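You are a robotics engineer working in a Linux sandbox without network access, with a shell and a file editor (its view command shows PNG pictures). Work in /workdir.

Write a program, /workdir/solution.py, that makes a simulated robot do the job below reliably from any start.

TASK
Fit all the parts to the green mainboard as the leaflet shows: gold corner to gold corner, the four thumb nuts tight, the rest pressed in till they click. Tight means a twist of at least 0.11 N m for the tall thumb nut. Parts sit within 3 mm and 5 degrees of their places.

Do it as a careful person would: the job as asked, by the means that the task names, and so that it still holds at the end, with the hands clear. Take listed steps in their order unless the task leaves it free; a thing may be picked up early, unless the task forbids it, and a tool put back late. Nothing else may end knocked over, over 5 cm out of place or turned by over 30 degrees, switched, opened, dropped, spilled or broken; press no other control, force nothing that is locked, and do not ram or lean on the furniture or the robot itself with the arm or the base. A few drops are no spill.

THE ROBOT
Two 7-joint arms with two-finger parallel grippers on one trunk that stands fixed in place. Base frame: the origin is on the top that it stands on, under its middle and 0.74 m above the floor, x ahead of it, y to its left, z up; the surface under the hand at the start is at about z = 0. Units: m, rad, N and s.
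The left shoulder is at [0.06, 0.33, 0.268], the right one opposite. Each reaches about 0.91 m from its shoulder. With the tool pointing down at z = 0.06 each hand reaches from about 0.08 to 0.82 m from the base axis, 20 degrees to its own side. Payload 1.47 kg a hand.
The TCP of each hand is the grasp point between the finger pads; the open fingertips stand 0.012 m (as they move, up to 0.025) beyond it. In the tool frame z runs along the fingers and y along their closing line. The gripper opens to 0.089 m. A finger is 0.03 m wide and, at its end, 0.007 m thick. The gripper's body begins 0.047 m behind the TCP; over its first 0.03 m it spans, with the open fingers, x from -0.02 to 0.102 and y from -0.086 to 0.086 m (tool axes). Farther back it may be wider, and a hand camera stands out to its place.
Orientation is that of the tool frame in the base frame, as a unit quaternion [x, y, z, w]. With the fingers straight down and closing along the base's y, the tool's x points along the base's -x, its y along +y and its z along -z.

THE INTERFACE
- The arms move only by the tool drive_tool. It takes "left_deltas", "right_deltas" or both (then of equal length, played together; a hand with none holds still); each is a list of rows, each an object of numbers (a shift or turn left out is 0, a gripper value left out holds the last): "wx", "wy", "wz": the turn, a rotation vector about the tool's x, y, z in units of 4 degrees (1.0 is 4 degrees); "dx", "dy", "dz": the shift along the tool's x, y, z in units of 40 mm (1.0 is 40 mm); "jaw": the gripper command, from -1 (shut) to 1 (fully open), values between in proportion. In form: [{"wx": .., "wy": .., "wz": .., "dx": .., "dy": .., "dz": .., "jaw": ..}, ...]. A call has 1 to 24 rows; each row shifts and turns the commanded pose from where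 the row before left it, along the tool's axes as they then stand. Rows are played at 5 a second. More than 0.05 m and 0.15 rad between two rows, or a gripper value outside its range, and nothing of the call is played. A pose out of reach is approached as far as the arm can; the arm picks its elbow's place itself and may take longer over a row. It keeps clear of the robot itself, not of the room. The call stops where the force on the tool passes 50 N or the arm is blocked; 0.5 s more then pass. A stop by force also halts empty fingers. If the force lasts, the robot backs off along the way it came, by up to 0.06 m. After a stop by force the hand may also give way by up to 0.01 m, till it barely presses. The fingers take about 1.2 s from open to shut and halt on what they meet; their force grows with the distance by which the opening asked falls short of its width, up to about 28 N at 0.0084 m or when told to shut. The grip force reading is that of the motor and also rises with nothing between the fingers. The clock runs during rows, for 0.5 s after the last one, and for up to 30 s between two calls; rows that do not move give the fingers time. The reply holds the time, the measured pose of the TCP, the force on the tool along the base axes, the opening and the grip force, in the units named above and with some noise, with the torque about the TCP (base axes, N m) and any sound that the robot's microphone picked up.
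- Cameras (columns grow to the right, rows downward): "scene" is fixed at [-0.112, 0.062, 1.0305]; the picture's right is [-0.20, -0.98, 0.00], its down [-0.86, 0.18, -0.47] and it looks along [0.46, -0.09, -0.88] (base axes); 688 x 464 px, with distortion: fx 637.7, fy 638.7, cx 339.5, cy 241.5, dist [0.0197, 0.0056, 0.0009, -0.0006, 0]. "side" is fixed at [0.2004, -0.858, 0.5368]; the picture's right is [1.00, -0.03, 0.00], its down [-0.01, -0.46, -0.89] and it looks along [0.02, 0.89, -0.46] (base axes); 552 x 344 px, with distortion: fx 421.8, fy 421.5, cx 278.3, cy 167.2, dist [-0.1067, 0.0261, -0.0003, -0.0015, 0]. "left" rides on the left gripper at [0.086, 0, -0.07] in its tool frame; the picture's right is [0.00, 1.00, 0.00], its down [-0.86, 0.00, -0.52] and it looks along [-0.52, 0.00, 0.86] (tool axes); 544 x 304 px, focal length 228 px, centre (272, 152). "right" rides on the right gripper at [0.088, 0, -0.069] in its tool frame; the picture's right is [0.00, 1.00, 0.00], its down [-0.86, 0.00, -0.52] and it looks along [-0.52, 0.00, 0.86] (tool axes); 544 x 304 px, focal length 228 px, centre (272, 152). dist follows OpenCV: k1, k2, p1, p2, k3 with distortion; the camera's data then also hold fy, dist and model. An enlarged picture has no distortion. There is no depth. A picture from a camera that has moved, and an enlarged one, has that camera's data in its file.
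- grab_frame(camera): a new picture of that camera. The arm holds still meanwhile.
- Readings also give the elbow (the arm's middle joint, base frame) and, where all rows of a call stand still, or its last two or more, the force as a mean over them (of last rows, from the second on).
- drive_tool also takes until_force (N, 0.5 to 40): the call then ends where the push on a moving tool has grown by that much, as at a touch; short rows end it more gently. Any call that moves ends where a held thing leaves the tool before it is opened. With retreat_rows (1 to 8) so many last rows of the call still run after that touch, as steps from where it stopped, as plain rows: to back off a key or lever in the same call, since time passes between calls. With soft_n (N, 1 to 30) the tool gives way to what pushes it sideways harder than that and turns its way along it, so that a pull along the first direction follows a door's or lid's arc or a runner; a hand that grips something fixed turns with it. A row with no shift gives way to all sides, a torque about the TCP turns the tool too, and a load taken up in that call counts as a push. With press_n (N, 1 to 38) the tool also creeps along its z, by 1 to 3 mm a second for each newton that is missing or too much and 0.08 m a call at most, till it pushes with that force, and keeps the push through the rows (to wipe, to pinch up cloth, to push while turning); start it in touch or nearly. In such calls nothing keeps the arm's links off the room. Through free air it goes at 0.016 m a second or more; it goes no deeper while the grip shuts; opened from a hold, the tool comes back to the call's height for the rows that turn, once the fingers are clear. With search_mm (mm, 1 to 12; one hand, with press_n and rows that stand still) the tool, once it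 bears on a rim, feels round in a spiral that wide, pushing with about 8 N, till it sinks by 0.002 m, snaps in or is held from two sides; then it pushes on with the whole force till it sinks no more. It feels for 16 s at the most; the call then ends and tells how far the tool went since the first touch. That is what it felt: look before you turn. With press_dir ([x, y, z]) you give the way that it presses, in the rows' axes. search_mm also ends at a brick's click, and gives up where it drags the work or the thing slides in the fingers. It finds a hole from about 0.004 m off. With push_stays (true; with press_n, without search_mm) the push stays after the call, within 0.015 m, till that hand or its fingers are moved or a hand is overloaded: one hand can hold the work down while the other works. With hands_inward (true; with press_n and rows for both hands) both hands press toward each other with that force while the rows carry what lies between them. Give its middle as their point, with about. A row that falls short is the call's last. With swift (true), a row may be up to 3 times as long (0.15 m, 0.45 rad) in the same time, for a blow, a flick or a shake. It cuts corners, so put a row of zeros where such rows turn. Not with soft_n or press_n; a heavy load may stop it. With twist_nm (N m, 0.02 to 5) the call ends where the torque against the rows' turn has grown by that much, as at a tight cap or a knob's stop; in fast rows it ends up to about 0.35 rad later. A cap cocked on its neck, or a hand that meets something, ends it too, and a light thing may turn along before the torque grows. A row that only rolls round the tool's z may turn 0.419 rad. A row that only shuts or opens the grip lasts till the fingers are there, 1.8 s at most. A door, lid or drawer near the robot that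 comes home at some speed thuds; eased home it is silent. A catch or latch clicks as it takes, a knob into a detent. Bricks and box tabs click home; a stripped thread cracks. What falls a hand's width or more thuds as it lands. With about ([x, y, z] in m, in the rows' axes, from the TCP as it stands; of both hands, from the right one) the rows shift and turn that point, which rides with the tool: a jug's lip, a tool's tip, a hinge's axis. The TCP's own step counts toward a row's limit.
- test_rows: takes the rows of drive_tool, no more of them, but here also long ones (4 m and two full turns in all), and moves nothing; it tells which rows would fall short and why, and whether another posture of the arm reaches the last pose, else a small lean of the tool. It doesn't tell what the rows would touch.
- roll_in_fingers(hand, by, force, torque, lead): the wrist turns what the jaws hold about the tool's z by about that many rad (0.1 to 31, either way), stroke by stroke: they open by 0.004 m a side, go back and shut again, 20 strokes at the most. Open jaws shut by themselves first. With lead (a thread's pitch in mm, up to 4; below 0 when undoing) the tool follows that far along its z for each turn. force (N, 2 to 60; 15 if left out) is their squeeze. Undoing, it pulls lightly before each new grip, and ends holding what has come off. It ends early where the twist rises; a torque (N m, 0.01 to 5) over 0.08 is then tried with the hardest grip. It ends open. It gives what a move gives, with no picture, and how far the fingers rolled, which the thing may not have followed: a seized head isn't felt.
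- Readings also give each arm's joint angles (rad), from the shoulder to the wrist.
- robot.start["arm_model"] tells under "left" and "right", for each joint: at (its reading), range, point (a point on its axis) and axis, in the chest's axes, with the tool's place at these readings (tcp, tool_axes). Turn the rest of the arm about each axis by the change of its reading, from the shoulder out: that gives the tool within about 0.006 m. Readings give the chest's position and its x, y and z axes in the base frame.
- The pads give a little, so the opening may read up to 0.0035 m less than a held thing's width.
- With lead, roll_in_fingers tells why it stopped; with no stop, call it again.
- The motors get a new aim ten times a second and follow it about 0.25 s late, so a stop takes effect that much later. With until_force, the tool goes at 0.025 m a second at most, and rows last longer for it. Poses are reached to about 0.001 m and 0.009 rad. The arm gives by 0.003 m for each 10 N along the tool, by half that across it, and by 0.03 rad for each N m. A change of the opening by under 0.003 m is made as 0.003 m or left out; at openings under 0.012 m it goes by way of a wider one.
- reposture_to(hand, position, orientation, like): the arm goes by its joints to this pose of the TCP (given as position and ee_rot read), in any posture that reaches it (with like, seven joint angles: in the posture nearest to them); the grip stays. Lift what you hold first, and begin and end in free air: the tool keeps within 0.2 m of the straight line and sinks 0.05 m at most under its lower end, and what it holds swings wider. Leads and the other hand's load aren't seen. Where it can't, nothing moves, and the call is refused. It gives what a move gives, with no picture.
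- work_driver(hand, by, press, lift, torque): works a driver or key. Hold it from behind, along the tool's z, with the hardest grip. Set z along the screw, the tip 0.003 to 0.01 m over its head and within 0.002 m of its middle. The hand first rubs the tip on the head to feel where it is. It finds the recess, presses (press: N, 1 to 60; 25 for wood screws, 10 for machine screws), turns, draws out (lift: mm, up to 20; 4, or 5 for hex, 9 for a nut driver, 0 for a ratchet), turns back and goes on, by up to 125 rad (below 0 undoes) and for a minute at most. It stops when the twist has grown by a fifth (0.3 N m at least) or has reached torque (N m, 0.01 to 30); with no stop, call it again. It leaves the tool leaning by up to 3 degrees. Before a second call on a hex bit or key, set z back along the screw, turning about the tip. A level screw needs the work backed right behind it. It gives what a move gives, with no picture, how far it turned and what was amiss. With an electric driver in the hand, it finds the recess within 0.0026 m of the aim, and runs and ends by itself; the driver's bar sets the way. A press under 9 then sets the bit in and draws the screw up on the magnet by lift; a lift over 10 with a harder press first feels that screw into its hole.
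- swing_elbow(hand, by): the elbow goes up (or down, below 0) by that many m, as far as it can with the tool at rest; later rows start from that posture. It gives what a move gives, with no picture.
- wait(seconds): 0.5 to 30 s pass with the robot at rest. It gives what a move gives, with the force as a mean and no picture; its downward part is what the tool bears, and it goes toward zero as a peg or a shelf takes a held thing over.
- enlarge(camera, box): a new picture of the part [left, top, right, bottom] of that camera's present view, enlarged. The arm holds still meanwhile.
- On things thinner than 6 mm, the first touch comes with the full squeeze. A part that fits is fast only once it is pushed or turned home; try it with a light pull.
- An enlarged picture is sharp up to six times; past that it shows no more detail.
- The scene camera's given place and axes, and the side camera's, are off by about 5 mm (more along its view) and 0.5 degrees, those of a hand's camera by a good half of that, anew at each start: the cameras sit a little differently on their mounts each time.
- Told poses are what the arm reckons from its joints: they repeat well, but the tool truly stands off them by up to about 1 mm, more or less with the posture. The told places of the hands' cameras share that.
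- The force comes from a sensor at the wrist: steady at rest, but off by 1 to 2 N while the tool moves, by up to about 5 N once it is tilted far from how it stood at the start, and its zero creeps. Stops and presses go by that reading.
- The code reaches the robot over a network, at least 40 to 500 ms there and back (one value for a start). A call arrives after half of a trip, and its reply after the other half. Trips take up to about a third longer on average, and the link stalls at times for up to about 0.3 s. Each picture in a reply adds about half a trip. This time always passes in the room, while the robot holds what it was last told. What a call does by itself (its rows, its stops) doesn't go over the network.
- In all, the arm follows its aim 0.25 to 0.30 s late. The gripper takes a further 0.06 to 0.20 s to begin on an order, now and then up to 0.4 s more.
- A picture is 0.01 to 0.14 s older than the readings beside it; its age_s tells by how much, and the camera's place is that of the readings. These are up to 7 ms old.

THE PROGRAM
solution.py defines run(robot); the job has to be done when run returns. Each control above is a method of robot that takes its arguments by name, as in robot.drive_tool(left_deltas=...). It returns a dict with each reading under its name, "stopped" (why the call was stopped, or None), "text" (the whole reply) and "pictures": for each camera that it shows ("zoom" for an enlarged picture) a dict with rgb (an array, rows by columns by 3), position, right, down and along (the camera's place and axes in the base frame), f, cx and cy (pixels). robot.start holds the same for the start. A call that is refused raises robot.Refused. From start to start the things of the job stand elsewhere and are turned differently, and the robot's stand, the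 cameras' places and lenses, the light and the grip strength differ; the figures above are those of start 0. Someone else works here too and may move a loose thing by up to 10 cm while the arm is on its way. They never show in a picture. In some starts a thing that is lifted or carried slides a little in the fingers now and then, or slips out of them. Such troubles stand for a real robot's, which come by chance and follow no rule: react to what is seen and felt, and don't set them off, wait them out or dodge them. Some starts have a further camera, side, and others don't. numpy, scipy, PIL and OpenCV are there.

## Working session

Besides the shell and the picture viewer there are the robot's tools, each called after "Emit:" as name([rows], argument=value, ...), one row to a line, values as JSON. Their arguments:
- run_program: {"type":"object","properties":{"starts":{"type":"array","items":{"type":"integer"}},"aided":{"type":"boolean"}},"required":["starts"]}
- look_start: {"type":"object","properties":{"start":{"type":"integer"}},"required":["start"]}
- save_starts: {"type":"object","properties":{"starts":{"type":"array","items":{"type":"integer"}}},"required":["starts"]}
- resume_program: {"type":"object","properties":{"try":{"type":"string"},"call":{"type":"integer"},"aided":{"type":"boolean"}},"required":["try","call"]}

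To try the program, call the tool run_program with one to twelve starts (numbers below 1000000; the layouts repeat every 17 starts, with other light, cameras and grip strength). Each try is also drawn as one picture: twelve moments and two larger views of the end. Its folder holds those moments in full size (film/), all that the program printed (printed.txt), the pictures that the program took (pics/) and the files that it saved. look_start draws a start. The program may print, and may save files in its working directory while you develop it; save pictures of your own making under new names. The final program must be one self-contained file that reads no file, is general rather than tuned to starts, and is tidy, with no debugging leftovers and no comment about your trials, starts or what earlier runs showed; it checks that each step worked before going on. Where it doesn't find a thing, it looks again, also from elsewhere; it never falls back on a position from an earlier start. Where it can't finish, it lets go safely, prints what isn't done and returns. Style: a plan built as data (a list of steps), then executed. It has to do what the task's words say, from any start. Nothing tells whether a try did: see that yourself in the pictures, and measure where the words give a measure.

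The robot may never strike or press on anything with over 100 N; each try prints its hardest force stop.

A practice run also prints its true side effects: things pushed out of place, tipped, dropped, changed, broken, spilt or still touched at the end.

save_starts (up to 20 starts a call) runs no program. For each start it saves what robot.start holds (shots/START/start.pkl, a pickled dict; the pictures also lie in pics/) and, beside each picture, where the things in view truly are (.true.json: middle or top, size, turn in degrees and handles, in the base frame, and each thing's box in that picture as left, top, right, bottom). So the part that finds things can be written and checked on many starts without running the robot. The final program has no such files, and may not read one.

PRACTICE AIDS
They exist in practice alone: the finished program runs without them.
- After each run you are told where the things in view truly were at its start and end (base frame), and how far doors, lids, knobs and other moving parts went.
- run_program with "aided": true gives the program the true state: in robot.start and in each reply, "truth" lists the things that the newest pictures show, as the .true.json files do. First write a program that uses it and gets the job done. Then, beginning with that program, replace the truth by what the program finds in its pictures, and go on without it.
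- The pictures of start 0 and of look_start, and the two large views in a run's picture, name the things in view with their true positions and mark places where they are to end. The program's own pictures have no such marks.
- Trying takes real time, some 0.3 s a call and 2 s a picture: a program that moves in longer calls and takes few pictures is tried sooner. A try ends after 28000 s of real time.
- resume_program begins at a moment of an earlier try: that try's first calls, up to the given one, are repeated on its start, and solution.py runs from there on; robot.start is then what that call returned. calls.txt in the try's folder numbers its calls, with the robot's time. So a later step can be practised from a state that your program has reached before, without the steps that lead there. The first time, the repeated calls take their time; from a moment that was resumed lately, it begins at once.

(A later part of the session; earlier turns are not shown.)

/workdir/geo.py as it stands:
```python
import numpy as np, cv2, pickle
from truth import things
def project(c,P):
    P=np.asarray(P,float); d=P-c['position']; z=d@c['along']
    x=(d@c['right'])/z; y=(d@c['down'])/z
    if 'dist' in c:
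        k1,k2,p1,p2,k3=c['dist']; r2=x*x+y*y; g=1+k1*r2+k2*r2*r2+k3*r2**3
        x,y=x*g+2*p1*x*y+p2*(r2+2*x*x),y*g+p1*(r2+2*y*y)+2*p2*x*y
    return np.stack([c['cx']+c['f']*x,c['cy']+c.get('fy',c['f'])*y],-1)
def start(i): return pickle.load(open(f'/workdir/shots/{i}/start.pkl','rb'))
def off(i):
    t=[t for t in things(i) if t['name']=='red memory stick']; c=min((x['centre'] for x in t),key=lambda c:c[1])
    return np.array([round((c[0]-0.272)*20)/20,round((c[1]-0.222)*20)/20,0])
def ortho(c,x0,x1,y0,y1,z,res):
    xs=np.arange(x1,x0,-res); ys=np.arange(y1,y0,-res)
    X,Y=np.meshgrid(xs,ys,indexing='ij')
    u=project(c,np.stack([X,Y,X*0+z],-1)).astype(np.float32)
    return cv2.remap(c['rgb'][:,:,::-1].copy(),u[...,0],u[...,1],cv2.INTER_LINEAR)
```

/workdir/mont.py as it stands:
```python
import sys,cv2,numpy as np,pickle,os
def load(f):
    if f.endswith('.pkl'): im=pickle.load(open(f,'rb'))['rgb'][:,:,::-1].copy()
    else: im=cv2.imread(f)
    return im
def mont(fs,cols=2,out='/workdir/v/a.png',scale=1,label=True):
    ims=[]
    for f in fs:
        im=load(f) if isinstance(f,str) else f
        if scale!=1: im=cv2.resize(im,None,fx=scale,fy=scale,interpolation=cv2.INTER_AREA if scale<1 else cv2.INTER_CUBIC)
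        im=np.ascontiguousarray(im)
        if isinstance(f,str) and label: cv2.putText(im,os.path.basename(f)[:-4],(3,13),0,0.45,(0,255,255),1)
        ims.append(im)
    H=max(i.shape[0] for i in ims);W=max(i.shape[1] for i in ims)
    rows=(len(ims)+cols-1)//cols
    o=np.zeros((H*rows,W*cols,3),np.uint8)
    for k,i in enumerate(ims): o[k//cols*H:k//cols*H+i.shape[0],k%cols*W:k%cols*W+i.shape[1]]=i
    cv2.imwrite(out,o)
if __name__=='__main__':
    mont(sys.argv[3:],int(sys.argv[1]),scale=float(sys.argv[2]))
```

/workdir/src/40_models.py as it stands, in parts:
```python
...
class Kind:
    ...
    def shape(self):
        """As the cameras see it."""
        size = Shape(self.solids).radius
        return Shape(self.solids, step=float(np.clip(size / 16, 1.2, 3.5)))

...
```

```bash
cd /workdir; cat src/30_vision.py src/40_models.py; cat lib.py
```

```text
# ---------------------------------------------------------------------------
# Pictures, and fitting solid models to their edges
# ---------------------------------------------------------------------------

class View:
    """A picture without distortion; T is its camera's pose (x right, y down, z ahead)."""

    def __init__(self, rgb, T, f, cx, cy):
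        self.rgb, self.T, self.f, self.c = np.ascontiguousarray(rgb), T, f, np.array([cx, cy])
        self.size = np.array(rgb.shape[1::-1])
        self.screens = []

    @property
    def eye(self):
        return self.T[:3, 3]

    def project(self, points):
        q = (points - self.eye) @ self.T[:3, :3]
        return self.c + self.f * q[..., :2] / np.maximum(q[..., 2:], 1.0)

    def on_plane(self, pixels, z):
        flat = (np.asarray(pixels, float) - self.c) / self.f
        rays = np.concatenate([flat, np.ones_like(flat[..., :1])], -1) @ self.T[:3, :3].T
        return self.eye + rays * ((z - self.eye[2]) / rays[..., 2:])

    def scale(self, point):
        """Pixels for each mm at that point."""
        return self.f / ((point - self.eye) @ self.T[:3, 2])

    def shows(self, points, border=3):
        uv = self.project(points)
        seen = ((uv > border) & (uv < self.size - 1 - border)).all(-1)
        for shape, T in self.screens:
            back = inverse(T)
            seen &= ~shape.hides(apply(back, points), apply(back, self.eye))
        return seen

    @cached_property
    def slopes(self):
        """The colour gradients, scaled so that grain stays under about 1."""
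        tone = cv2.GaussianBlur((self.rgb.astype(np.float32) / 255) ** 0.75, (0, 0), 1.1)
        gx, gy = cv2.Sobel(tone, -1, 1, 0), cv2.Sobel(tone, -1, 0, 1)
        grain = 2.2 * np.percentile(np.sqrt(dot(gx, gx) + dot(gy, gy))[::3, ::3], 30) + 0.012
        return gx / grain, gy / grain

    def edge_strength(self, pixels, normals):
        """How strong an edge with these normals is at these pixels (n by m by 2)."""
        pixels = pixels.astype(np.float32)
        gx, gy = (cv2.remap(g, pixels[..., 0], pixels[..., 1], cv2.INTER_LINEAR)
                  for g in self.slopes)
        nx, ny = normals[:, None, :1], normals[:, None, 1:]
        across, along = gx * nx + gy * ny, gy * nx - gx * ny
        return np.sqrt(dot(across, across)) - 1.2 * np.sqrt(dot(along, along))


class Matches:
    """For each visible edge point of a posed shape, the picture's best edge near it."""

    def __init__(self, view, shape, T, reach):
        k, u, tangent, weight = shape.outline(apply(inverse(T), view.eye))
        local = shape.mid[k] + shape.half[k] * u
        points = apply(T, local)
        uv = view.project(points)
        along = view.project(points + tangent @ T[:3, :3].T) - uv
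        scale = view.scale(apply(T, shape.centre))
        length = np.linalg.norm(along, axis=1) / scale
        keep = view.shows(points) & (length > 0.15)
        self.share = weight[keep].sum() / max(weight.sum(), 1e-9)
        self.solid, self.place, self.local = k[keep], u[keep], local[keep]
        self.weight = (weight * np.minimum(length, 1))[keep]
        along = unit(along[keep])
        self.normal = along[:, ::-1] * [-1, 1]
        self.view, self.scale = view, scale
        self.offset = self.quality = self.target = np.zeros(0)
        if keep.any():
            self._search(uv[keep], along, max(reach * scale, 1.5))

    def _search(self, uv, along, sigma):
        stride = max(1.0, sigma / 8)
        n = int(np.ceil(2.2 * sigma / stride))
        steps = np.arange(-n, n + 1) * stride
        line = uv[:, None] + steps[:, None] * self.normal[:, None]
        g = sum(self.view.edge_strength(line + s * along[:, None], self.normal)
                for s in (-1.5, 1.5)) / 2
        inner = g[:, 1:-1]
        peak = (inner >= g[:, :-2]) & (inner > g[:, 2:]) & (inner > 0.7)
        merit = peak * np.sqrt(np.clip(inner, 0, 30)) * np.exp(-0.5 * (steps[1:-1] / sigma) ** 2)
        rows, best = np.arange(len(g)), merit.argmax(1) + 1
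        a, b, c = g[rows, best - 1], g[rows, best], g[rows, best + 1]
        self.offset = steps[best] + stride * np.clip(
            0.5 * (a - c) / np.minimum(a - 2 * b + c, -1e-6), -0.5, 0.5)
        self.quality = peak[rows, best - 1] * np.clip((b - 0.4) / 2.0, 0, 1)
        self.target = dot(uv, self.normal) + self.offset

    def misses(self, points, view=None):
        """How far, in mm across the line of sight, these points lie off their edges."""
        return (dot((view or self.view).project(points), self.normal) - self.target) / self.scale

    def agreement(self):
        """The weighted number of points that lie on an edge."""
        near = np.exp(-0.5 * (self.offset / max(0.45 * self.scale, 1.2)) ** 2)
        return (self.weight * self.quality * near).sum()
# ---------------------------------------------------------------------------
# The things. In the board's frame x runs to the right, y away from the reader
# of its print and z up from the bench. A part's origin is the middle of its foot.
# ---------------------------------------------------------------------------

PCB_TOP = 28.0
CORNERS = [(i, j) for i in (-1, 1) for j in (-1, 1)]
CPU_AT = np.array([31.0, -40.0])
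STUDS = [CPU_AT + (34 * i, 29 * j) for i, j in CORNERS]
MEMORY_SLOTS = [(x, -38.0) for x in (-33, -57, -81, -105)]


def socket(x, y, length, width, top, colour, wall=1.3):
    return frame(x, y, length, width, wall, PCB_TOP, top, colour)


def cpu_guides():
    x, y = CPU_AT
    return [block(x + i * a, y + j * b, length, width, PCB_TOP, 35.1,
                  "gold" if i == j == -1 else "black") for i, j in CORNERS
            for a, b, length, width in ((17.25, 21.5, 10.7, 2.2), (21.5, 17.25, 2.2, 10.7))]


def fins(count, length, width, thickness, z0, z1, colour):
    ends = (length - thickness) / 2
    return [block(x, 0, thickness, width, z0, z1, colour) for x in np.linspace(-ends, ends, count)]


BOARD = Shape(
    [box(-120.5, 123.5, -110, 110, 26.4, PCB_TOP, "green"),
     block(*CPU_AT, 31, 31, PCB_TOP, 32.2, "gold"), rod(9.5, 58, 20, PCB_TOP, 32.6, "metal"),
     box(83, 109, 92.8, 102, PCB_TOP, 38.4, "black"),
     box(103.4, 124.5, -74, -40, PCB_TOP, 41.5, "blue")]
    + [box(103.4, 124.5, y0, y1, PCB_TOP, top, "metal")
       for y0, y1, top in ((-17.2, 2, 55), (-38.3, -22.3, 44.5), (-96, -80, 55))]
    + socket(-100, 94, 15.2, 7.9, 35.7, "white") + socket(-100, 56, 21.5, 8.3, 35.7, "orange")
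    + socket(5, 94, 17.2, 9.7, 38.7, "yellow") + socket(51, 97, 18.4, 9.3, 35.7, "purple")
    + socket(75, 64, 40.7, 7.9, 36.4, "black") + socket(37, 27, 90.7, 8, 36.5, "blue")
    + socket(-51, 66, 44.3, 34.3, 33.3, "black") + socket(31, -98, 62.2, 16.5, 33.3, "black")
    + [block(*at, 7.6, 139.8, PCB_TOP, 34.9, "black") for at in MEMORY_SLOTS] + cpu_guides()
    + [rod(*at, d, z0, z1, "metal") for at in STUDS
       for d, z0, z1 in ((8, PCB_TOP, 39.75), (5, 39.75, 53.35))]
    + [block(85.1, y, 8.3, 8.3, PCB_TOP, 34.8, "black") for y in range(-78, 0, 12)]
    + [rod(95.9, y, 6, PCB_TOP, 35.6, "metal") for y in range(-78, 0, 12)], step=4)

# The mat that carries the board, with its tray and the parts' holders.
MAT = Shape(
    [box(-315, 322, -125, 120, 0, 10, "mat"), box(-124, 127, -115, 115, 10, 26, "black"),
     block(-288.5, -80.3, 22, 22, 10, 22, "white")]
    + [block(1.5 + 129 * i, 102 * j, 7, 36, 10, 24, "white") for i, j in CORNERS]
    + [block(1.5 + 113 * i, 117.5 * j, 26, 5, 10, 24, "white") for i, j in CORNERS]
    + [block(x, y, length, width, 10, top, "white") for x, y, length, width, top in (
        (173.7, 84.8, 29, 16, 18.6), (218.7, 84.8, 26, 17, 18.8), (261.8, 84.8, 24.5, 17.2, 21.6),
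        (303.5, 84.8, 23, 15.8, 18.3), (-242, 49.4, 104, 21, 19), (-232, 95.3, 54, 21, 19),
        (197.3, -25.3, 49, 9, 17), (197.3, -84.7, 49, 9, 17))]
    + [block(-161.6 - 28 * k, -48.5, 12.5, 140, 10, 17.7, "white") for k in range(4)]
    + [rod(x, y, 4.6, 10, 19.7, "metal") for x in (265, 309) for y in (-35, -85)], step=8)

LEAFLET = Shape([box(-210, 210, 0, 3, 0, 297, "white")], step=12)
LEAFLET_LEAN = turn(X, -29)
RAG_BOX = Shape(frame(0, 0, 195, 265, 4, 0, 95, "white") + [block(0, 0, 140, 200, 0, 135, "rags")],
                step=8)


@dataclass(eq=False)
class Kind:
    """A kind of part. Each grip is a solid and the axis along which the jaws span it."""
    name: str
    colour: str
    solids: list
    grips: list
    mouth: float
    symmetry: int = 2
    bulk: list = None
    mass: float = 0.02

    @cached_property
    def shape(self):
        """As the cameras see it."""
        size = Shape(self.solids).radius
        return Shape(self.solids, step=float(np.clip(size / 16, 1.2, 3.5)))

    @cached_property
    def body(self):
        """As the fingers meet it."""
        return Shape(self.bulk or self.solids)


def module(name, colour, plug, length, width, height, mouth):
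    case = block(0, 0, length, width, plug[2], height, colour)
    return Kind(name, colour, [block(0, 0, *plug[:2], 0, plug[2], "plug"), case],
                [(case, 1), (case, 0)], mouth)


def heat_sink(name, colour, count, length, width, height, mass):
    whole = block(0, 0, length, width, 0, height, colour)
    return Kind(name, colour, [block(0, 0, length, width, 0, 5.5, colour)]
                + fins(count, length, width, 1.6, 5.5, height, colour),
                [(whole, 1), (whole, 0), (whole, 2)], 33.3, bulk=[whole], mass=mass)


PROCESSOR = Kind(
    "processor", "metal",
    [block(0, 0, 38, 38, 0, 1.5, "green"), block(0, 0, 32.4, 32.4, 1.5, 5, "metal"),
     box(-16, -11.5, -16, -11.5, 4.9, 5.06, "gold")],
    [(block(0, 0, 38, 38, 0, 5), axis) for axis in (0, 1)], 35.1, symmetry=1,
    bulk=[block(0, 0, 38, 38, 0, 5)])
BLUE_SINK = heat_sink("blue heat sink", "blue", 11, 40, 30, 19, 0.03)
NARROW_SINK = heat_sink("narrow heat sink", "metal", 16, 58, 12, 22, 0.03)
COPPER_SINK = Kind(
    "copper heat sink", "copper",
    [block(0, 0, 84, 76, 4, 7, "copper"), block(0, 0, 32, 32, 0, 4, "copper")]
    + fins(15, 50, 75, 1.2, 7, 29, "copper")
    + [rod(34 * i, 29 * j, 6.2, 6.95, 7.05, "hole") for i, j in CORNERS],
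    [(block(0, 0, 50, 75, 7, 29), 0), (block(0, 0, 50, 75, 7, 29), 1)], 49.4, mass=0.36,
    bulk=[block(0, 0, 84, 76, 4, 7), block(0, 0, 32, 32, 0, 4), block(0, 0, 50, 75, 7, 29)])
NUT = Kind(
    "thumb nut", "metal",
    [rod(0, 0, 10.6, 0, 2, "metal"), rod(0, 0, 9.1, 2, 27.5, "metal"),
     rod(0, 0, 19.6, 27.5, 42, "metal")],
    [(rod(0, 0, 20, 28, 42), 0), (rod(0, 0, 11, 0, 28), 0)], 53.35, symmetry=0, mass=0.03,
    bulk=[rod(0, 0, 20, 28, 42), rod(0, 0, 11, 0, 28)])
MEMORY = Kind(
    "memory stick", "red",
    [block(0, 0, 1.4, 133, 0, 31, "plug"), block(0, 0, 6.6, 128.5, 6.8, 31.7, "red"),
     box(-3.36, 3.36, 43, 58, 19.5, 31.76, "white")],
    [(block(0, 0, 6.8, 128, 7, 32), 0), (block(0, 0, 1.4, 128, 0, 32), 2)], 34.9, symmetry=1)
SECURITY = module("security module", "purple", (13, 4, 7), 18.7, 9.6, 31, 35.7)
KEY = module("licence key", "yellow", (12, 4.5, 10.5), 18, 9, 46, 38.7)
BOOT = module("boot module", "orange", (16, 3, 7), 25.8, 9, 39, 35.7)
BEEPER = Kind(
    "beeper", "white",
    [block(0, 0, 10, 2.6, 0, 7, "black"), rod(0, 0, 15.9, 7, 21.8, "white"),
     rod(0, 0, 2.7, 21.75, 21.85, "hole")],
    [(rod(0, 0, 16, 7, 22), 0)], 35.7)
GRAPHICS = Kind(
    "graphics card", "blue",
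    [block(0, 0, 84.5, 1.6, 0, 7.5, "gold"), box(-61, 86.5, -0.8, 0.8, 7.5, 61.8, "black"),
     box(-58, 58.8, -6.5, 6.5, 9, 61.4, "black"), box(-45, 48.3, -7.5, 7.5, 53.7, 61.7, "blue"),
     box(72, 86.5, -2.5, 7.3, 15, 30.6, "metal"), box(72, 86.5, -2.5, 7.3, 37, 53.7, "metal"),
     box(86.5, 87.5, -3, 14.8, 7.5, 69.6, "metal")],
    [(box(-45, 48, -7.5, 7.5, 40, 62), 1), (box(-42, 42, -0.8, 0.8, 0, 62), 2)], 36.5,
    symmetry=1, mass=0.15)
NETWORK = Kind(
    "network card", "green",
    [block(0, 0, 34.6, 1.6, 0, 7.5, "gold"), box(-34, 48, -0.8, 0.8, 7.5, 51.4, "green"),
     box(-23.9, 8, -4.9, 4.9, 15.9, 49.2, "metal"), box(48, 49, -2.9, 15, 7.5, 59.5, "metal")]
    + [box(12, 22.8, -3.6, 3.6, z, z + 13, "black") for z in (16.5, 34)]
    + [box(27, 48, -5, 5, z, z + 16, "metal") for z in (13.8, 32.6)],
    [(box(-24, 8, -5, 5, 16, 49), 1), (box(-17, 17, -0.8, 0.8, 0, 51.4), 2),
     (box(-34, -18, -0.8, 0.8, 7.5, 51.4), 2)], 36.4, symmetry=1, mass=0.04)


@dataclass(frozen=True)
class Step:
    """Fit one part of this kind at this seat on the board, and fasten it in this way."""
    kind: Kind
    seat: tuple
    fastening: str


PLAN = [
    Step(PROCESSOR, (*CPU_AT, 32.2), "lay"),
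    Step(BLUE_SINK, (-51, 66, 29), "click"),
    Step(NARROW_SINK, (31, -98, 29), "click"),
    Step(COPPER_SINK, (*CPU_AT, 37.2), "lay"),
    *[Step(NUT, (*STUDS[k], 44.2), "screw") for k in (0, 3, 1, 2)],
    *[Step(MEMORY, (*at, 29), "click") for at in MEMORY_SLOTS],
    Step(SECURITY, (51, 97, 28.8), "click"),
    Step(KEY, (5, 94, 28.8), "click"),
    Step(BEEPER, (-100, 94, 28.8), "click"),
    Step(BOOT, (-100, 56, 28.8), "click"),
    Step(GRAPHICS, (37, 27, 29), "click"),
    Step(NETWORK, (75, 64, 29), "click"),
]
import glob,pickle,os,sys,time
for _f in sorted(glob.glob('/workdir/src/*.py')): exec(compile(open(_f).read(),_f,'exec'))
from mont import mont
import geo,truth
np.set_printoptions(precision=2,suppress=True,linewidth=200)
WB=np.array([[0,1,0],[-1,0,0],[0,0,1.]])
def boardof(st): return pose(WB,geo.off(st%17)*1000+[320,60,0])
def overlay(v,items,gamma=0.75,r=10):
    im=np.ascontiguousarray((255*(v.rgb[:,:,::-1]/255)**gamma).astype(np.uint8))
    for it in items:
        sh,T=it[:2]; col=it[2] if len(it)>2 else (0,0,255)
        k,u,t,w=sh.outline(apply(inverse(T),v.eye))
        for p in v.project(apply(T,sh.mid[k]+sh.half[k]*u)):
            if np.abs(p).max()<2000: cv2.circle(im,(int(p[0]*16),int(p[1]*16)),r,col,-1,cv2.LINE_AA,4)
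    return im
```

```bash
cd /workdir; cat views.py dims.py ba.py geo.py truth.py mont.py lg.sh; cat dev/exp.py dev/exp2.py
```

```text
from ba import *
from mont import mont
import ba
W=np.array([[0,1,0],[-1,0,0],[0,0,1.]]) # model->base
def org(st): return off(st)+[0.32,0.06,0]
MM=pickle.load(open('/workdir/mounts.pkl','rb'))
def load(st,h,pat):
    """cameras in the model frame, mm"""
    out=[]
    x14,f14=pickle.load(open('/workdir/cal14.pkl','rb'))
    for f in sorted(sum([glob.glob(f'runs/007_start{st}/{h}_{p}.pkl') for p in pat.split(',')],[])):
        c=pickle.load(open(f,'rb'))
        if (st,h)==(14,'right'):
            c=corr(c,x14[:6]); c['position']=c['position']+x14[7:].reshape(-1,3)[f14.index(f)]
        else: c=corr(c,MM[st,h][0])
        c['position']=W.T@(c['position']-org(st))*1000
        for k in ('right','down','along'): c[k]=W.T@c[k]
        c['name']=os.path.basename(f)[:-4]; out.append(c)
    return out
def orth(c,x0,x1,y0,y1,z,res):
    Y,X=np.meshgrid(np.arange(y1,y0,-res),np.arange(x0,x1,res),indexing='ij')
    u=project(c,np.stack([X,Y,X*0+z],-1)).astype(np.float32)
    return cv2.remap(c['rgb'][:,:,::-1].copy(),u[...,0],u[...,1],cv2.INTER_CUBIC)
def grid(im,x0,y1,res,step=10,lab=2):
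    im=np.ascontiguousarray(im); H,Wd=im.shape[:2]
    for v in np.arange(-600,600,step):
        k=int(round((v-x0)/res)); 
        if 0<=k<Wd:
            im[::6,k]=(255,255,0)
            if v%(step*lab)==0: cv2.putText(im,str(v),(k+1,10),0,0.35,(0,255,255),1)
        k=int(round((y1-v)/res))
        if 0<=k<H:
            im[k,::6]=(255,255,0)
            if v%(step*lab)==0: cv2.putText(im,str(v),(1,k-2),0,0.35,(0,255,255),1)
    return im
def mosaic(cs,x0,x1,y0,y1,z,res):
    ims=np.stack([orth(c,x0,x1,y0,y1,z,res) for c in cs]).astype(np.float32); ims[ims.sum(-1)==0]=np.nan
    import warnings; warnings.simplefilter('ignore')
    return np.nan_to_num(np.nanmedian(ims,0)).astype(np.uint8)
def crop(cs,P,half,pick=0):
    out=[]
    for c in cs:
        u=project(c,P); z=(np.array(P)-c['position'])@c['along']; r=half*c['f']/z
        m=min(u[0],544-u[0],u[1],304-u[1])/r
        d=np.array(P)-c['position']; out.append((-np.hypot(*d[:2])/abs(d[2])-10*min(m,0.55),c,u,r))
    out.sort(key=lambda x:x[0]); _,c,u,r=out[pick]; s=170/r
    M=np.array([[-s,0,170+s*u[0]],[0,-s,130+s*u[1]]])
    im=cv2.warpAffine(c['rgb'][:,:,::-1].copy(),M,(340,260),flags=cv2.INTER_CUBIC); im=(255*(im/255)**0.7).astype(np.uint8)
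    cv2.putText(im,c['name'],(2,12),0,0.4,(0,255,255)); return im
import views as V
from mont import mont
for f in ('00_head','10_geometry','30_vision'): exec(open(f'/workdir/src/{f}.py').read())
np.set_printoptions(precision=2,suppress=True,linewidth=200)
def mk(c,half=0.5):
    v=View(c['rgb'],pose(np.stack([c['right'],c['down'],c['along']],1),c['position']),c['f'],c['cx']-HALF,c['cy']-HALF); v.name=c['name']; return v
HALF=0.0
def vs(st,h,pat): return [mk(c) for c in V.load(st,h,pat)]
def fit_dims(build,P,obs,step=1.5,reaches=(1.5,1,0.7,0.5,0.4,0.3),fixed=(),sig=1.5,quiet=False):
    """obs: list of [views,T,free]"""
    names=[n for n in P if n not in fixed]; P=dict(P); P0=dict(P)
    for reach in reaches:
        sh=Shape(build(**P),step)
        ms=[(i,Matches(v,sh,o[1],reach)) for i,o in enumerate(obs) for v in o[0]]; ms=[(i,m) for i,m in ms if len(m.offset)>3]
        def un(x):
            Q=dict(P); Q.update(zip(names,x[:len(names)])); d=x[len(names):].reshape(-1,6)*[1,1,1,.02,.02,.02]
            return Q,[o[1]@step_pose(d[i]*o[2]) for i,o in enumerate(obs)]
        def f(x):
            Q,Ts=un(x); b=np.array([s[:6] for s in build(**Q)]).reshape(-1,3,2); mid=b.mean(2); half=(b[...,1]-b[...,0])/2
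            r=[]
            for i,m in ms:
                e=m.misses(apply(Ts[i],mid[m.solid]+half[m.solid]*m.place)); c=0.4*reach
                r.append(np.sqrt(m.weight*m.quality)*np.sign(e)*np.sqrt(np.log1p((e/c)**2)))
            return np.concatenate(r+[(x[:len(names)]-[P0[n] for n in names])/sig,x[len(names):]/5])
        s=least_squares(f,np.r_[[P[n] for n in names],np.zeros(6*len(obs))],max_nfev=12); P,Ts=un(s.x)
        for o,T in zip(obs,Ts): o[1]=T
    sc=sum(m.agreement() for _,m in ms)/sum(m.weight.sum() for _,m in ms)
    sd=np.sqrt(np.diag(np.linalg.inv(s.jac.T@s.jac)))
    if not quiet: print('score %.2f'%sc,' '.join(f'{n}={P[n]:.2f}'+('?' if sd[i]>0.3 else '') for i,n in enumerate(names)))
    return P,sc
def overlay(v,items,zoom=None):
    im=(255*(v.rgb[:,:,::-1]/255)**0.75).astype(np.uint8); im=np.ascontiguousarray(im)
    for sh,T in items:
        k,u,t,w=sh.outline(apply(inverse(T),v.eye))
        for p in v.project(apply(T,sh.mid[k]+sh.half[k]*u)):
            if np.abs(p).max()<2000: cv2.circle(im,(int(p[0]*16),int(p[1]*16)),10,(0,0,255),-1,cv2.LINE_AA,4)
    return im
from geo import *
import glob,os,sys
from scipy.spatial.transform import Rotation as Rot
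from scipy.optimize import least_squares
np.set_printoptions(precision=2,suppress=True,linewidth=200)
def corr(c,m):
    # m: shift(3, tool axes), rotvec(3, tool axes)
    p,R=c['tool']; D=R@Rot.from_rotvec(m[3:6]).as_matrix()@R.T
    return dict(c,position=c['position']+R@m[:3],right=D@c['right'],down=D@c['down'],along=D@c['along'])
def ray(c,u):
    d=c['along']+np.outer((u[:,0]-c['cx'])/c['f'],c['right'])+np.outer((u[:,1]-c['cy'])/c['f'],c['down']); return d
def onplane(c,u,z):
    d=ray(c,u); return c['position']+d*((z-c['position'][2])/d[:,2])[:,None]
def calib(st,h,pat='board*',z0=0.028,verbose=True):
    o=off(st); fs=sorted(sum([glob.glob(f'runs/007_start{st}/{h}_{p}.pkl') for p in pat.split(',')],[])); cs=[pickle.load(open(f,'rb')) for f in fs]
    m=np.zeros(6); res=0.0004; x1,y1=0.44+o[0],0.18+o[1]
    for it in range(3):
        cc=[corr(c,m) for c in cs]
        ims=[cv2.cvtColor(ortho(c,0.19+o[0],x1,-0.08+o[1],y1,z0,res),cv2.COLOR_BGR2RGB) for c in cc]
        g=[i[...,0].copy() for i in ims]
        obs=[]
        for a in range(len(cs)):
            im=ims[a].astype(int); green=((im[...,1]>im[...,0]*1.25)&(im[...,1]>im[...,2]*1.1)).astype(np.float32)
            mask=(cv2.blur(green,(25,25))>0.85).astype(np.uint8)
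            pts=cv2.goodFeaturesToTrack(g[a],150,0.03,12,mask=mask)
            if pts is None: continue
            for b in range(a+1,len(cs)):
                S=14 if it==0 else 5; A=[];Bq=[]
                for x,y in pts[:,0].astype(int):
                    if min(x,y)<30 or y>g[a].shape[0]-31 or x>g[a].shape[1]-31: continue
                    win=g[b][y-9-S:y+10+S,x-9-S:x+10+S]
                    if win.min()==0: continue
                    r=cv2.matchTemplate(win,g[a][y-9:y+10,x-9:x+10],cv2.TM_CCOEFF_NORMED); j,i=np.unravel_index(r.argmax(),r.shape)
                    if r[j,i]<0.8 or min(i,j)==0 or max(i,j)==2*S: continue
                    dx=0.5*(r[j,i-1]-r[j,i+1])/(r[j,i-1]-2*r[j,i]+r[j,i+1]);dy=0.5*(r[j-1,i]-r[j+1,i])/(r[j-1,i]-2*r[j,i]+r[j+1,i])
                    A.append([x1-y*res,y1-x*res,z0]);Bq.append([x1-(y+j-S+dy)*res,y1-(x+i-S+dx)*res,z0])
                if len(A)>3: obs.append((a,b,project(cc[a],np.array(A)),project(cc[b],np.array(Bq))))
        def f(x,per=False):
            cc=[corr(c,x[:6]) for c in cs]
            if per: cc=[dict(c,position=c['position']+x[7+3*i:10+3*i]) for i,c in enumerate(cc)]
            r=np.concatenate([(project(cc[b],onplane(cc[a],u,x[6]))-v).ravel()*0.5 for a,b,u,v in obs])
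            return np.r_[r,x[:3]*100,(x[7:]*1000)]
        s=least_squares(f,np.r_[m,z0],loss='soft_l1',f_scale=0.2,x_scale=0.001); m=s.x[:6]; z0=s.x[6]
    s2=least_squares(f,np.r_[s.x,np.zeros(3*len(cs))],loss='soft_l1',f_scale=0.2,x_scale=0.001,args=(True,))
    if verbose: print(st,h,len(cs),'mount',m[:3]*1000,np.degrees(m[3:]),'z',round(z0*1000,2),'mad',np.median(abs(s.fun)).round(3),np.median(abs(s2.fun)).round(3),'perview rms',(s2.x[7:].reshape(-1,3).std(0)*1000),s2.x[:3]*1000,np.degrees(s2.x[3:6]),round(s2.x[6]*1000,2))
    return m,z0,s2.x,fs
if __name__=='__main__':
    M={}
    for st in (14,3,13,11,1,10):
        for h in ('left','right'):
            if glob.glob(f'runs/007_start{st}/{h}_board*'): M[st,h]=calib(st,h)
    pickle.dump(M,open('mounts.pkl','wb'))
import numpy as np, cv2, pickle
from truth import things
def project(c,P):
    P=np.asarray(P,float); d=P-c['position']; z=d@c['along']
    x=(d@c['right'])/z; y=(d@c['down'])/z
    if 'dist' in c:
        k1,k2,p1,p2,k3=c['dist']; r2=x*x+y*y; g=1+k1*r2+k2*r2*r2+k3*r2**3
        x,y=x*g+2*p1*x*y+p2*(r2+2*x*x),y*g+p1*(r2+2*y*y)+2*p2*x*y
    return np.stack([c['cx']+c['f']*x,c['cy']+c.get('fy',c['f'])*y],-1)
def start(i): return pickle.load(open(f'/workdir/shots/{i}/start.pkl','rb'))
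def off(i):
    t=[t for t in things(i) if t['name']=='red memory stick']; c=min((x['centre'] for x in t),key=lambda c:c[1])
    return np.array([round((c[0]-0.272)*20)/20,round((c[1]-0.222)*20)/20,0])
def ortho(c,x0,x1,y0,y1,z,res):
    xs=np.arange(x1,x0,-res); ys=np.arange(y1,y0,-res)
    X,Y=np.meshgrid(xs,ys,indexing='ij')
    u=project(c,np.stack([X,Y,X*0+z],-1)).astype(np.float32)
    return cv2.remap(c['rgb'][:,:,::-1].copy(),u[...,0],u[...,1],cv2.INTER_LINEAR)
import json,glob,sys
def things(i):
    out=[]
    for f in sorted(glob.glob(f'shots/{i}/pics/*.true.json')):
        for t in json.load(open(f))['things']:
            if not any(o['name']==t['name'] and o['centre']==t['centre'] for o in out): out.append(t)
    return out
if __name__=='__main__':
    names={}
    for i in range(17):
        for t in things(i): names.setdefault(t['name'],[]).append((i,t))
    for n,l in names.items():
        print(n,l[0][1]['size'], set(k for _,t in l for k in t))
        if n=='red memory stick': l=l[::4]
        for i,t in l: print('  ',i,t['centre'],t['yaw'],t['tilt'],t['foot_top_z'])
import sys,cv2,numpy as np,pickle,os
def load(f):
    if f.endswith('.pkl'): im=pickle.load(open(f,'rb'))['rgb'][:,:,::-1].copy()
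    else: im=cv2.imread(f)
    return im
def mont(fs,cols=2,out='/workdir/v/a.png',scale=1,label=True):
    ims=[]
    for f in fs:
        im=load(f) if isinstance(f,str) else f
        if scale!=1: im=cv2.resize(im,None,fx=scale,fy=scale,interpolation=cv2.INTER_AREA if scale<1 else cv2.INTER_CUBIC)
        im=np.ascontiguousarray(im)
        if isinstance(f,str) and label: cv2.putText(im,os.path.basename(f)[:-4],(3,13),0,0.45,(0,255,255),1)
        ims.append(im)
    H=max(i.shape[0] for i in ims);W=max(i.shape[1] for i in ims)
    rows=(len(ims)+cols-1)//cols
    o=np.zeros((H*rows,W*cols,3),np.uint8)
    for k,i in enumerate(ims): o[k//cols*H:k//cols*H+i.shape[0],k%cols*W:k%cols*W+i.shape[1]]=i
    cv2.imwrite(out,o)
if __name__=='__main__':
    mont(sys.argv[3:],int(sys.argv[1]),scale=float(sys.argv[2]))
#!/bin/bash
sed 's/ q \[[^]]*\] stop/ stop/; s/stop=None//; s/stopped in row \([0-9]*\) ([a-z]* hand): the force on the tool changed by as much as was asked; the commanded pose now lies on the row.s line, as far along as the tool got/TOUCH/g; s/  */ /g; s/\[ /[/g; s/ \]/]/g; s/[a-z]* joints allow a turn about the tool.s z of: \[[^]]*\]//' "$1" | grep -v -E "^ TEXT *(\| TOUCH)?$"
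import pickle,time
np.set_printoptions(precision=2,suppress=True,linewidth=220)
LOG=open('log.txt','w')
def log(*a):
    print(*a,file=LOG); LOG.flush()
DOWN=pose(np.diag([-1.,1,-1]))
class Ex:
    def __init__(s,robot,org=(320,60,0)): s.r=robot; s.last=robot.start; s.W=pose(np.array([[0,1,0],[-1,0,0],[0,0,1.]]),org); s.n=0
    def pose(s,h): return pose(Rotation.from_quat(s.last[h+'_ee_rot']).as_matrix(),1000*np.array(s.last[h+'_position']))
    def q(s,h): return np.array(s.last[h+'_joint angles'])
    def state(s,h,tag,T=None):
        P=s.pose(h); M=inverse(s.W)@P
        e='' if T is None else f'err {P[:3,3]-T[:3,3]} {np.degrees(rotvec(P[:3,:3]@T[:3,:3].T))}'
        log(f"[{s.last['clock']:.1f}] {tag} {h[0]} at {M[:3,3]} {e} F {np.array(s.last[h+'_wrist_force'])} Tq {np.array(s.last[h+'_ft_torque'])} w {s.last[h+'_grip_width']*1000:.1f} g {s.last[h+'_finger_force']} q {s.q(h)} stop={s.last['stopped']}")
    def text(s): log('   TEXT',repr(s.last['text'][:700]))
    def rows(s,A,B,step=40,ang=0.14):
        rv=rotvec(A[:3,:3].T@B[:3,:3]); n=max(1,int(np.ceil(max(distance(A,B)/step,np.linalg.norm(rv)/ang)))); out=[];R=A[:3,:3]
        for i in range(n):
            out.append(dict(zip(('dx','dy','dz','wx','wy','wz'),map(float,np.r_[R.T@(B[:3,3]-A[:3,3])/n/40,np.degrees(rv/n)/4]))))
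            R=R@Rotation.from_rotvec(rv/n).as_matrix()
        return out
    def go(s,h,T,step=30,still=0,tag='go',**kw):
        rows=s.rows(s.pose(h),T,step)+[{}]*still
        s.last=s.r.drive_tool(**{h+'_deltas':rows},**kw); s.state(h,tag,T)
        if kw or s.last['stopped']: s.text()
    def fine(s,h,T,n=3):
        s.go(h,T,still=2)
        for i in range(n):
            if distance(s.pose(h),T)<0.25 and angle_between(s.pose(h),T)<0.2: break
            s.go(h,T,still=2,tag='fix')
    def jaw(s,h,w):
        s.last=s.r.drive_tool(**{h+'_deltas':[{'jaw':float(np.clip(2*w/89-1,-1,1))}]}); s.state(h,f'jaw {w}')
    def wait(s,h,t=0.5): s.last=s.r.wait(seconds=t); s.state(h,'wait')
    def best(s,h,T):
        q=postures(h,T)
        if not len(q): return None
        cost=-0.005*link_poses(h,q)[:,3,2,3]+0.3*q[:,2]**2+0.05*q[:,4]**2+0.02*q[:,6]**2+0.03*((q-s.q(h))**2).sum(1)
        return q[np.argmin(cost)]
    def repo(s,h,T,q=None):
        q=s.best(h,T) if q is None else q
        if q is None: log('NO IK',h); return False
        try: s.last=s.r.reposture_to(hand=h,position=[float(x)/1000 for x in T[:3,3]],orientation=[float(x) for x in Rotation.from_matrix(T[:3,:3]).as_quat()],like=[float(x) for x in q])
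        except s.r.Refused as e: log('REFUSED',h,T[:3,3],q,e); return False
        s.state(h,'repo',T); return True
    def tool(s,x,y,z,yaw): # model frame; yaw = direction of the camera side (tool +x) in the model frame
        return s.W@shift(x,y,z)@turn(Z,yaw)@turn(X,180)
    def pic(s,cam,tag,box=None):
        r=s.r.enlarge(camera=cam,box=[float(b) for b in box]) if box is not None else s.r.grab_frame(camera=cam)
        p=list(r['pictures'].values())[0]
        if cam in SIDES: p['tool']=s.pose(cam)
        p['truth']=r.get('truth'); s.n+=1; pickle.dump(p,open(f'{s.n:02d}_{tag}.pkl','wb')); return r
    def zoom(s,cam,P,size,tag):
        if cam in SIDES:
            T=s.pose(cam)@pose(np.array([[0,1,0],[-0.8566,0,-0.516],[-0.516,0,0.8566]]).T,(87,0,-70)); f,cx,cy,Wd,H=228.1,272,152,544,304
        else:
            c=s.r.start['pictures'][cam]; T=pose(np.stack([c['right'],c['down'],c['along']],1),1000*np.array(c['position'])); f,cx,cy=c['f'],c['cx'],c['cy']; H,Wd=c['rgb'].shape[:2]
        d=apply(inverse(T),P); u=np.array([cx,cy])+f*d[:2]/d[2]; w=min(Wd,max(Wd/6,size*f/d[2])); hh=w*H/Wd
        l=np.clip(u[0]-w/2,0,Wd-w); t=np.clip(u[1]-hh/2,0,H-hh); return s.pic(cam,tag,[l,t,l+w,t+hh])
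def tip(w): return -30+np.sqrt(55**2-(w/2-9)**2)
def short(s):
    keep=[l for l in s.last['text'].split('\n') if not l.startswith(('clock','left_','right_','chest'))]
    if keep: log('   TEXT',' | '.join(keep)[:900])
Ex.text=short
def origin(robot):
    c=min((t['centre'] for t in robot.start['truth'] if t['name']=='red memory stick'),key=lambda c:c[1])
    return np.array([320+round((c[0]-0.272)*20)*50,60+round((c[1]-0.222)*20)*50,0])
def go(s,h,T,step=30,still=0,tag='go',**kw):
    if not hasattr(s,'cmd'): s.cmd={}
    A=s.cmd.get(h,s.pose(h)); rows=s.rows(A,T,step)+[{}]*still
    s.last=s.r.drive_tool(**{h+'_deltas':rows},**kw); s.state(h,tag,T); s.text()
    s.cmd[h]=T if not (s.last['stopped'] or 'press_n' in kw) else s.pose(h)
Ex.go=go
_repo=Ex.repo
def repo(s,h,T,q=None):
    if not hasattr(s,'cmd'): s.cmd={}
    ok=_repo(s,h,T,q)
    if ok: s.cmd[h]=T
    return ok
Ex.repo=repo
def call(s,h,tag,n=5,**kw):
    try: s.last=s.r.drive_tool(**{h+'_deltas':[{}]*n},**kw)
    except s.r.Refused as x: log('REFUSED',kw,x); return
    s.state(h,f'{tag} {kw}'); s.text()
Ex.call=call
def truth(s,name,P):
    r=s.r.grab_frame(camera='scene')
    for t in r['truth']:
        if name in t['name'] and np.hypot(*(1000*np.array(t['centre'])-apply(s.W,(*P,0)))[:2])<15: log('   TRUTH',apply(inverse(s.W),1000*np.array(t['centre'])),t)
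Ex.truth=truth
```

View /workdir/start0/pics/000_scene.png

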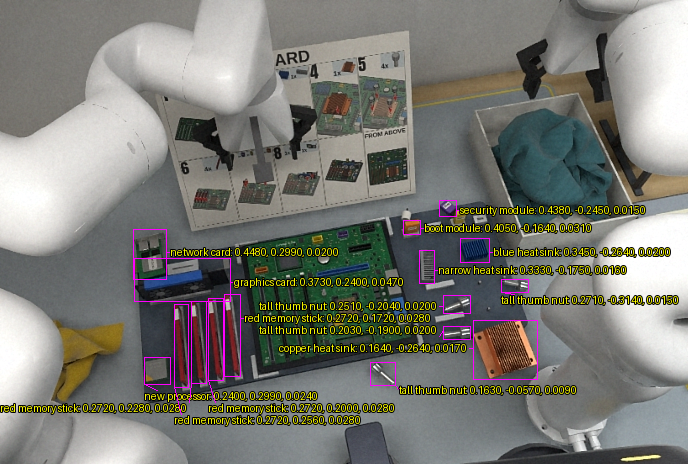

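View /workdir/start0/pics/000_side.png

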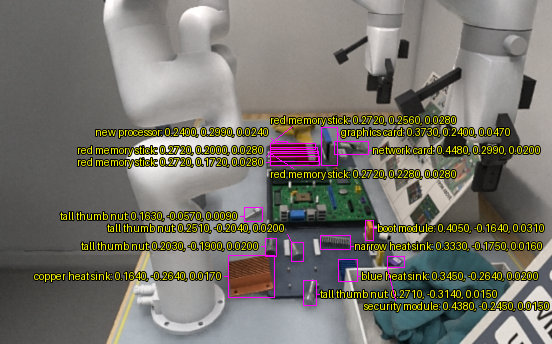

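```bash
cd /workdir; cat > t_all.py <<'E'
from lib import *
ims=[]
for st in range(17):
    s=geo.start(st); c=s['pictures']['scene']; o=geo.off(st)
    im=geo.ortho(c,0.32+o[0]-0.22,0.32+o[0]+0.22,0.06+o[1]-0.40,0.06+o[1]+0.37,0.015,0.0016)
    im=np.ascontiguousarray(im); cv2.putText(im,f"{st} f{c['f']:.0f} {c['rgb'].shape[1]}x{c['rgb'].shape[0]}",(3,14),0,0.5,(0,255,255),1); ims.append(im)
mont(ims,3,label=False)
for st in range(17):
    s=geo.start(st); c=s['pictures']['scene']; print(st,np.array(c['position']),np.array(c['along']),c['f'].__round__(),list(s['pictures']),np.array(s['left_position']),np.array(s['right_position']))
E
python3 t_all.py
```

```text
0 [-0.11  0.06  1.03] [ 0.46 -0.09 -0.88] 638 ['scene', 'right', 'left', 'side'] [0.46 0.07 0.25] [ 0.46 -0.38  0.3 ]
1 [-0.03 -0.05  1.06] [ 0.18  0.05 -0.98] 492 ['scene', 'right', 'left', 'side'] [0.43 0.18 0.29] [ 0.36 -0.16  0.32]
2 [ 0.04 -0.12  1.01] [ 0.16  0.08 -0.98] 495 ['scene', 'right', 'left', 'side'] [0.39 0.06 0.29] [ 0.37 -0.28  0.35]
3 [-0.1  -0.13  1.04] [ 0.31  0.13 -0.94] 546 ['scene', 'right', 'left', 'side'] [0.39 0.07 0.35] [ 0.42 -0.2   0.29]
4 [-0.12 -0.26  1.3 ] [ 0.28  0.24 -0.93] 638 ['scene', 'right', 'left', 'side'] [0.43 0.17 0.25] [ 0.43 -0.18  0.26]
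5 [ 0.01 -0.1   1.  ] [ 0.19  0.09 -0.98] 475 ['scene', 'right', 'left', 'side'] [0.46 0.08 0.27] [ 0.37 -0.28  0.35]
6 [-0.02  0.    1.1 ] [ 0.17  0.03 -0.99] 516 ['scene', 'right', 'left', 'side'] [0.45 0.11 0.26] [ 0.46 -0.34  0.28]
7 [0.06 0.05 1.05] [ 0.21 -0.04 -0.98] 629 ['scene', 'right', 'left', 'side'] [0.44 0.13 0.29] [ 0.39 -0.24  0.28]
8 [ 0.09 -0.05  1.04] [ 0.16  0.03 -0.99] 449 ['scene', 'right', 'left', 'side'] [0.56 0.04 0.27] [ 0.35 -0.3   0.35]
9 [-0.06  0.03  1.1 ] [ 0.31 -0.05 -0.95] 557 ['scene', 'right', 'left', 'side'] [0.39 0.06 0.32] [ 0.48 -0.41  0.28]
10 [-0.02  0.03  1.  ] [ 0.32 -0.12 -0.94] 484 ['scene', 'right', 'left', 'side'] [ 0.46 -0.03  0.3 ] [ 0.42 -0.49  0.32]
11 [0.06 0.1  1.08] [ 0.21 -0.1  -0.97] 638 ['scene', 'right', 'left', 'side'] [0.37 0.14 0.36] [ 0.37 -0.14  0.36]
12 [ 0.02 -0.05  1.18] [ 0.17  0.04 -0.98] 607 ['scene', 'right', 'left', 'side'] [0.46 0.02 0.33] [ 0.27 -0.67  0.27]
13 [-0.11  0.14  1.03] [ 0.38 -0.05 -0.93] 638 ['scene', 'right', 'left', 'side'] [0.37 0.13 0.34] [ 0.37 -0.14  0.31]
14 [-0.12  0.04  1.  ] [ 0.45  0.   -0.89] 638 ['scene', 'right', 'left', 'side'] [0.38 0.09 0.29] [ 0.43 -0.27  0.36]
15 [-0.06  0.1   1.05] [ 0.37 -0.14 -0.92] 638 ['scene', 'right', 'left', 'side'] [0.37 0.12 0.31] [ 0.39 -0.24  0.34]
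16 [ 0.09 -0.11  1.04] [ 0.19  0.09 -0.98] 554 ['scene', 'right', 'left', 'side'] [ 0.46 -0.01  0.36] [ 0.35 -0.4   0.34]
```

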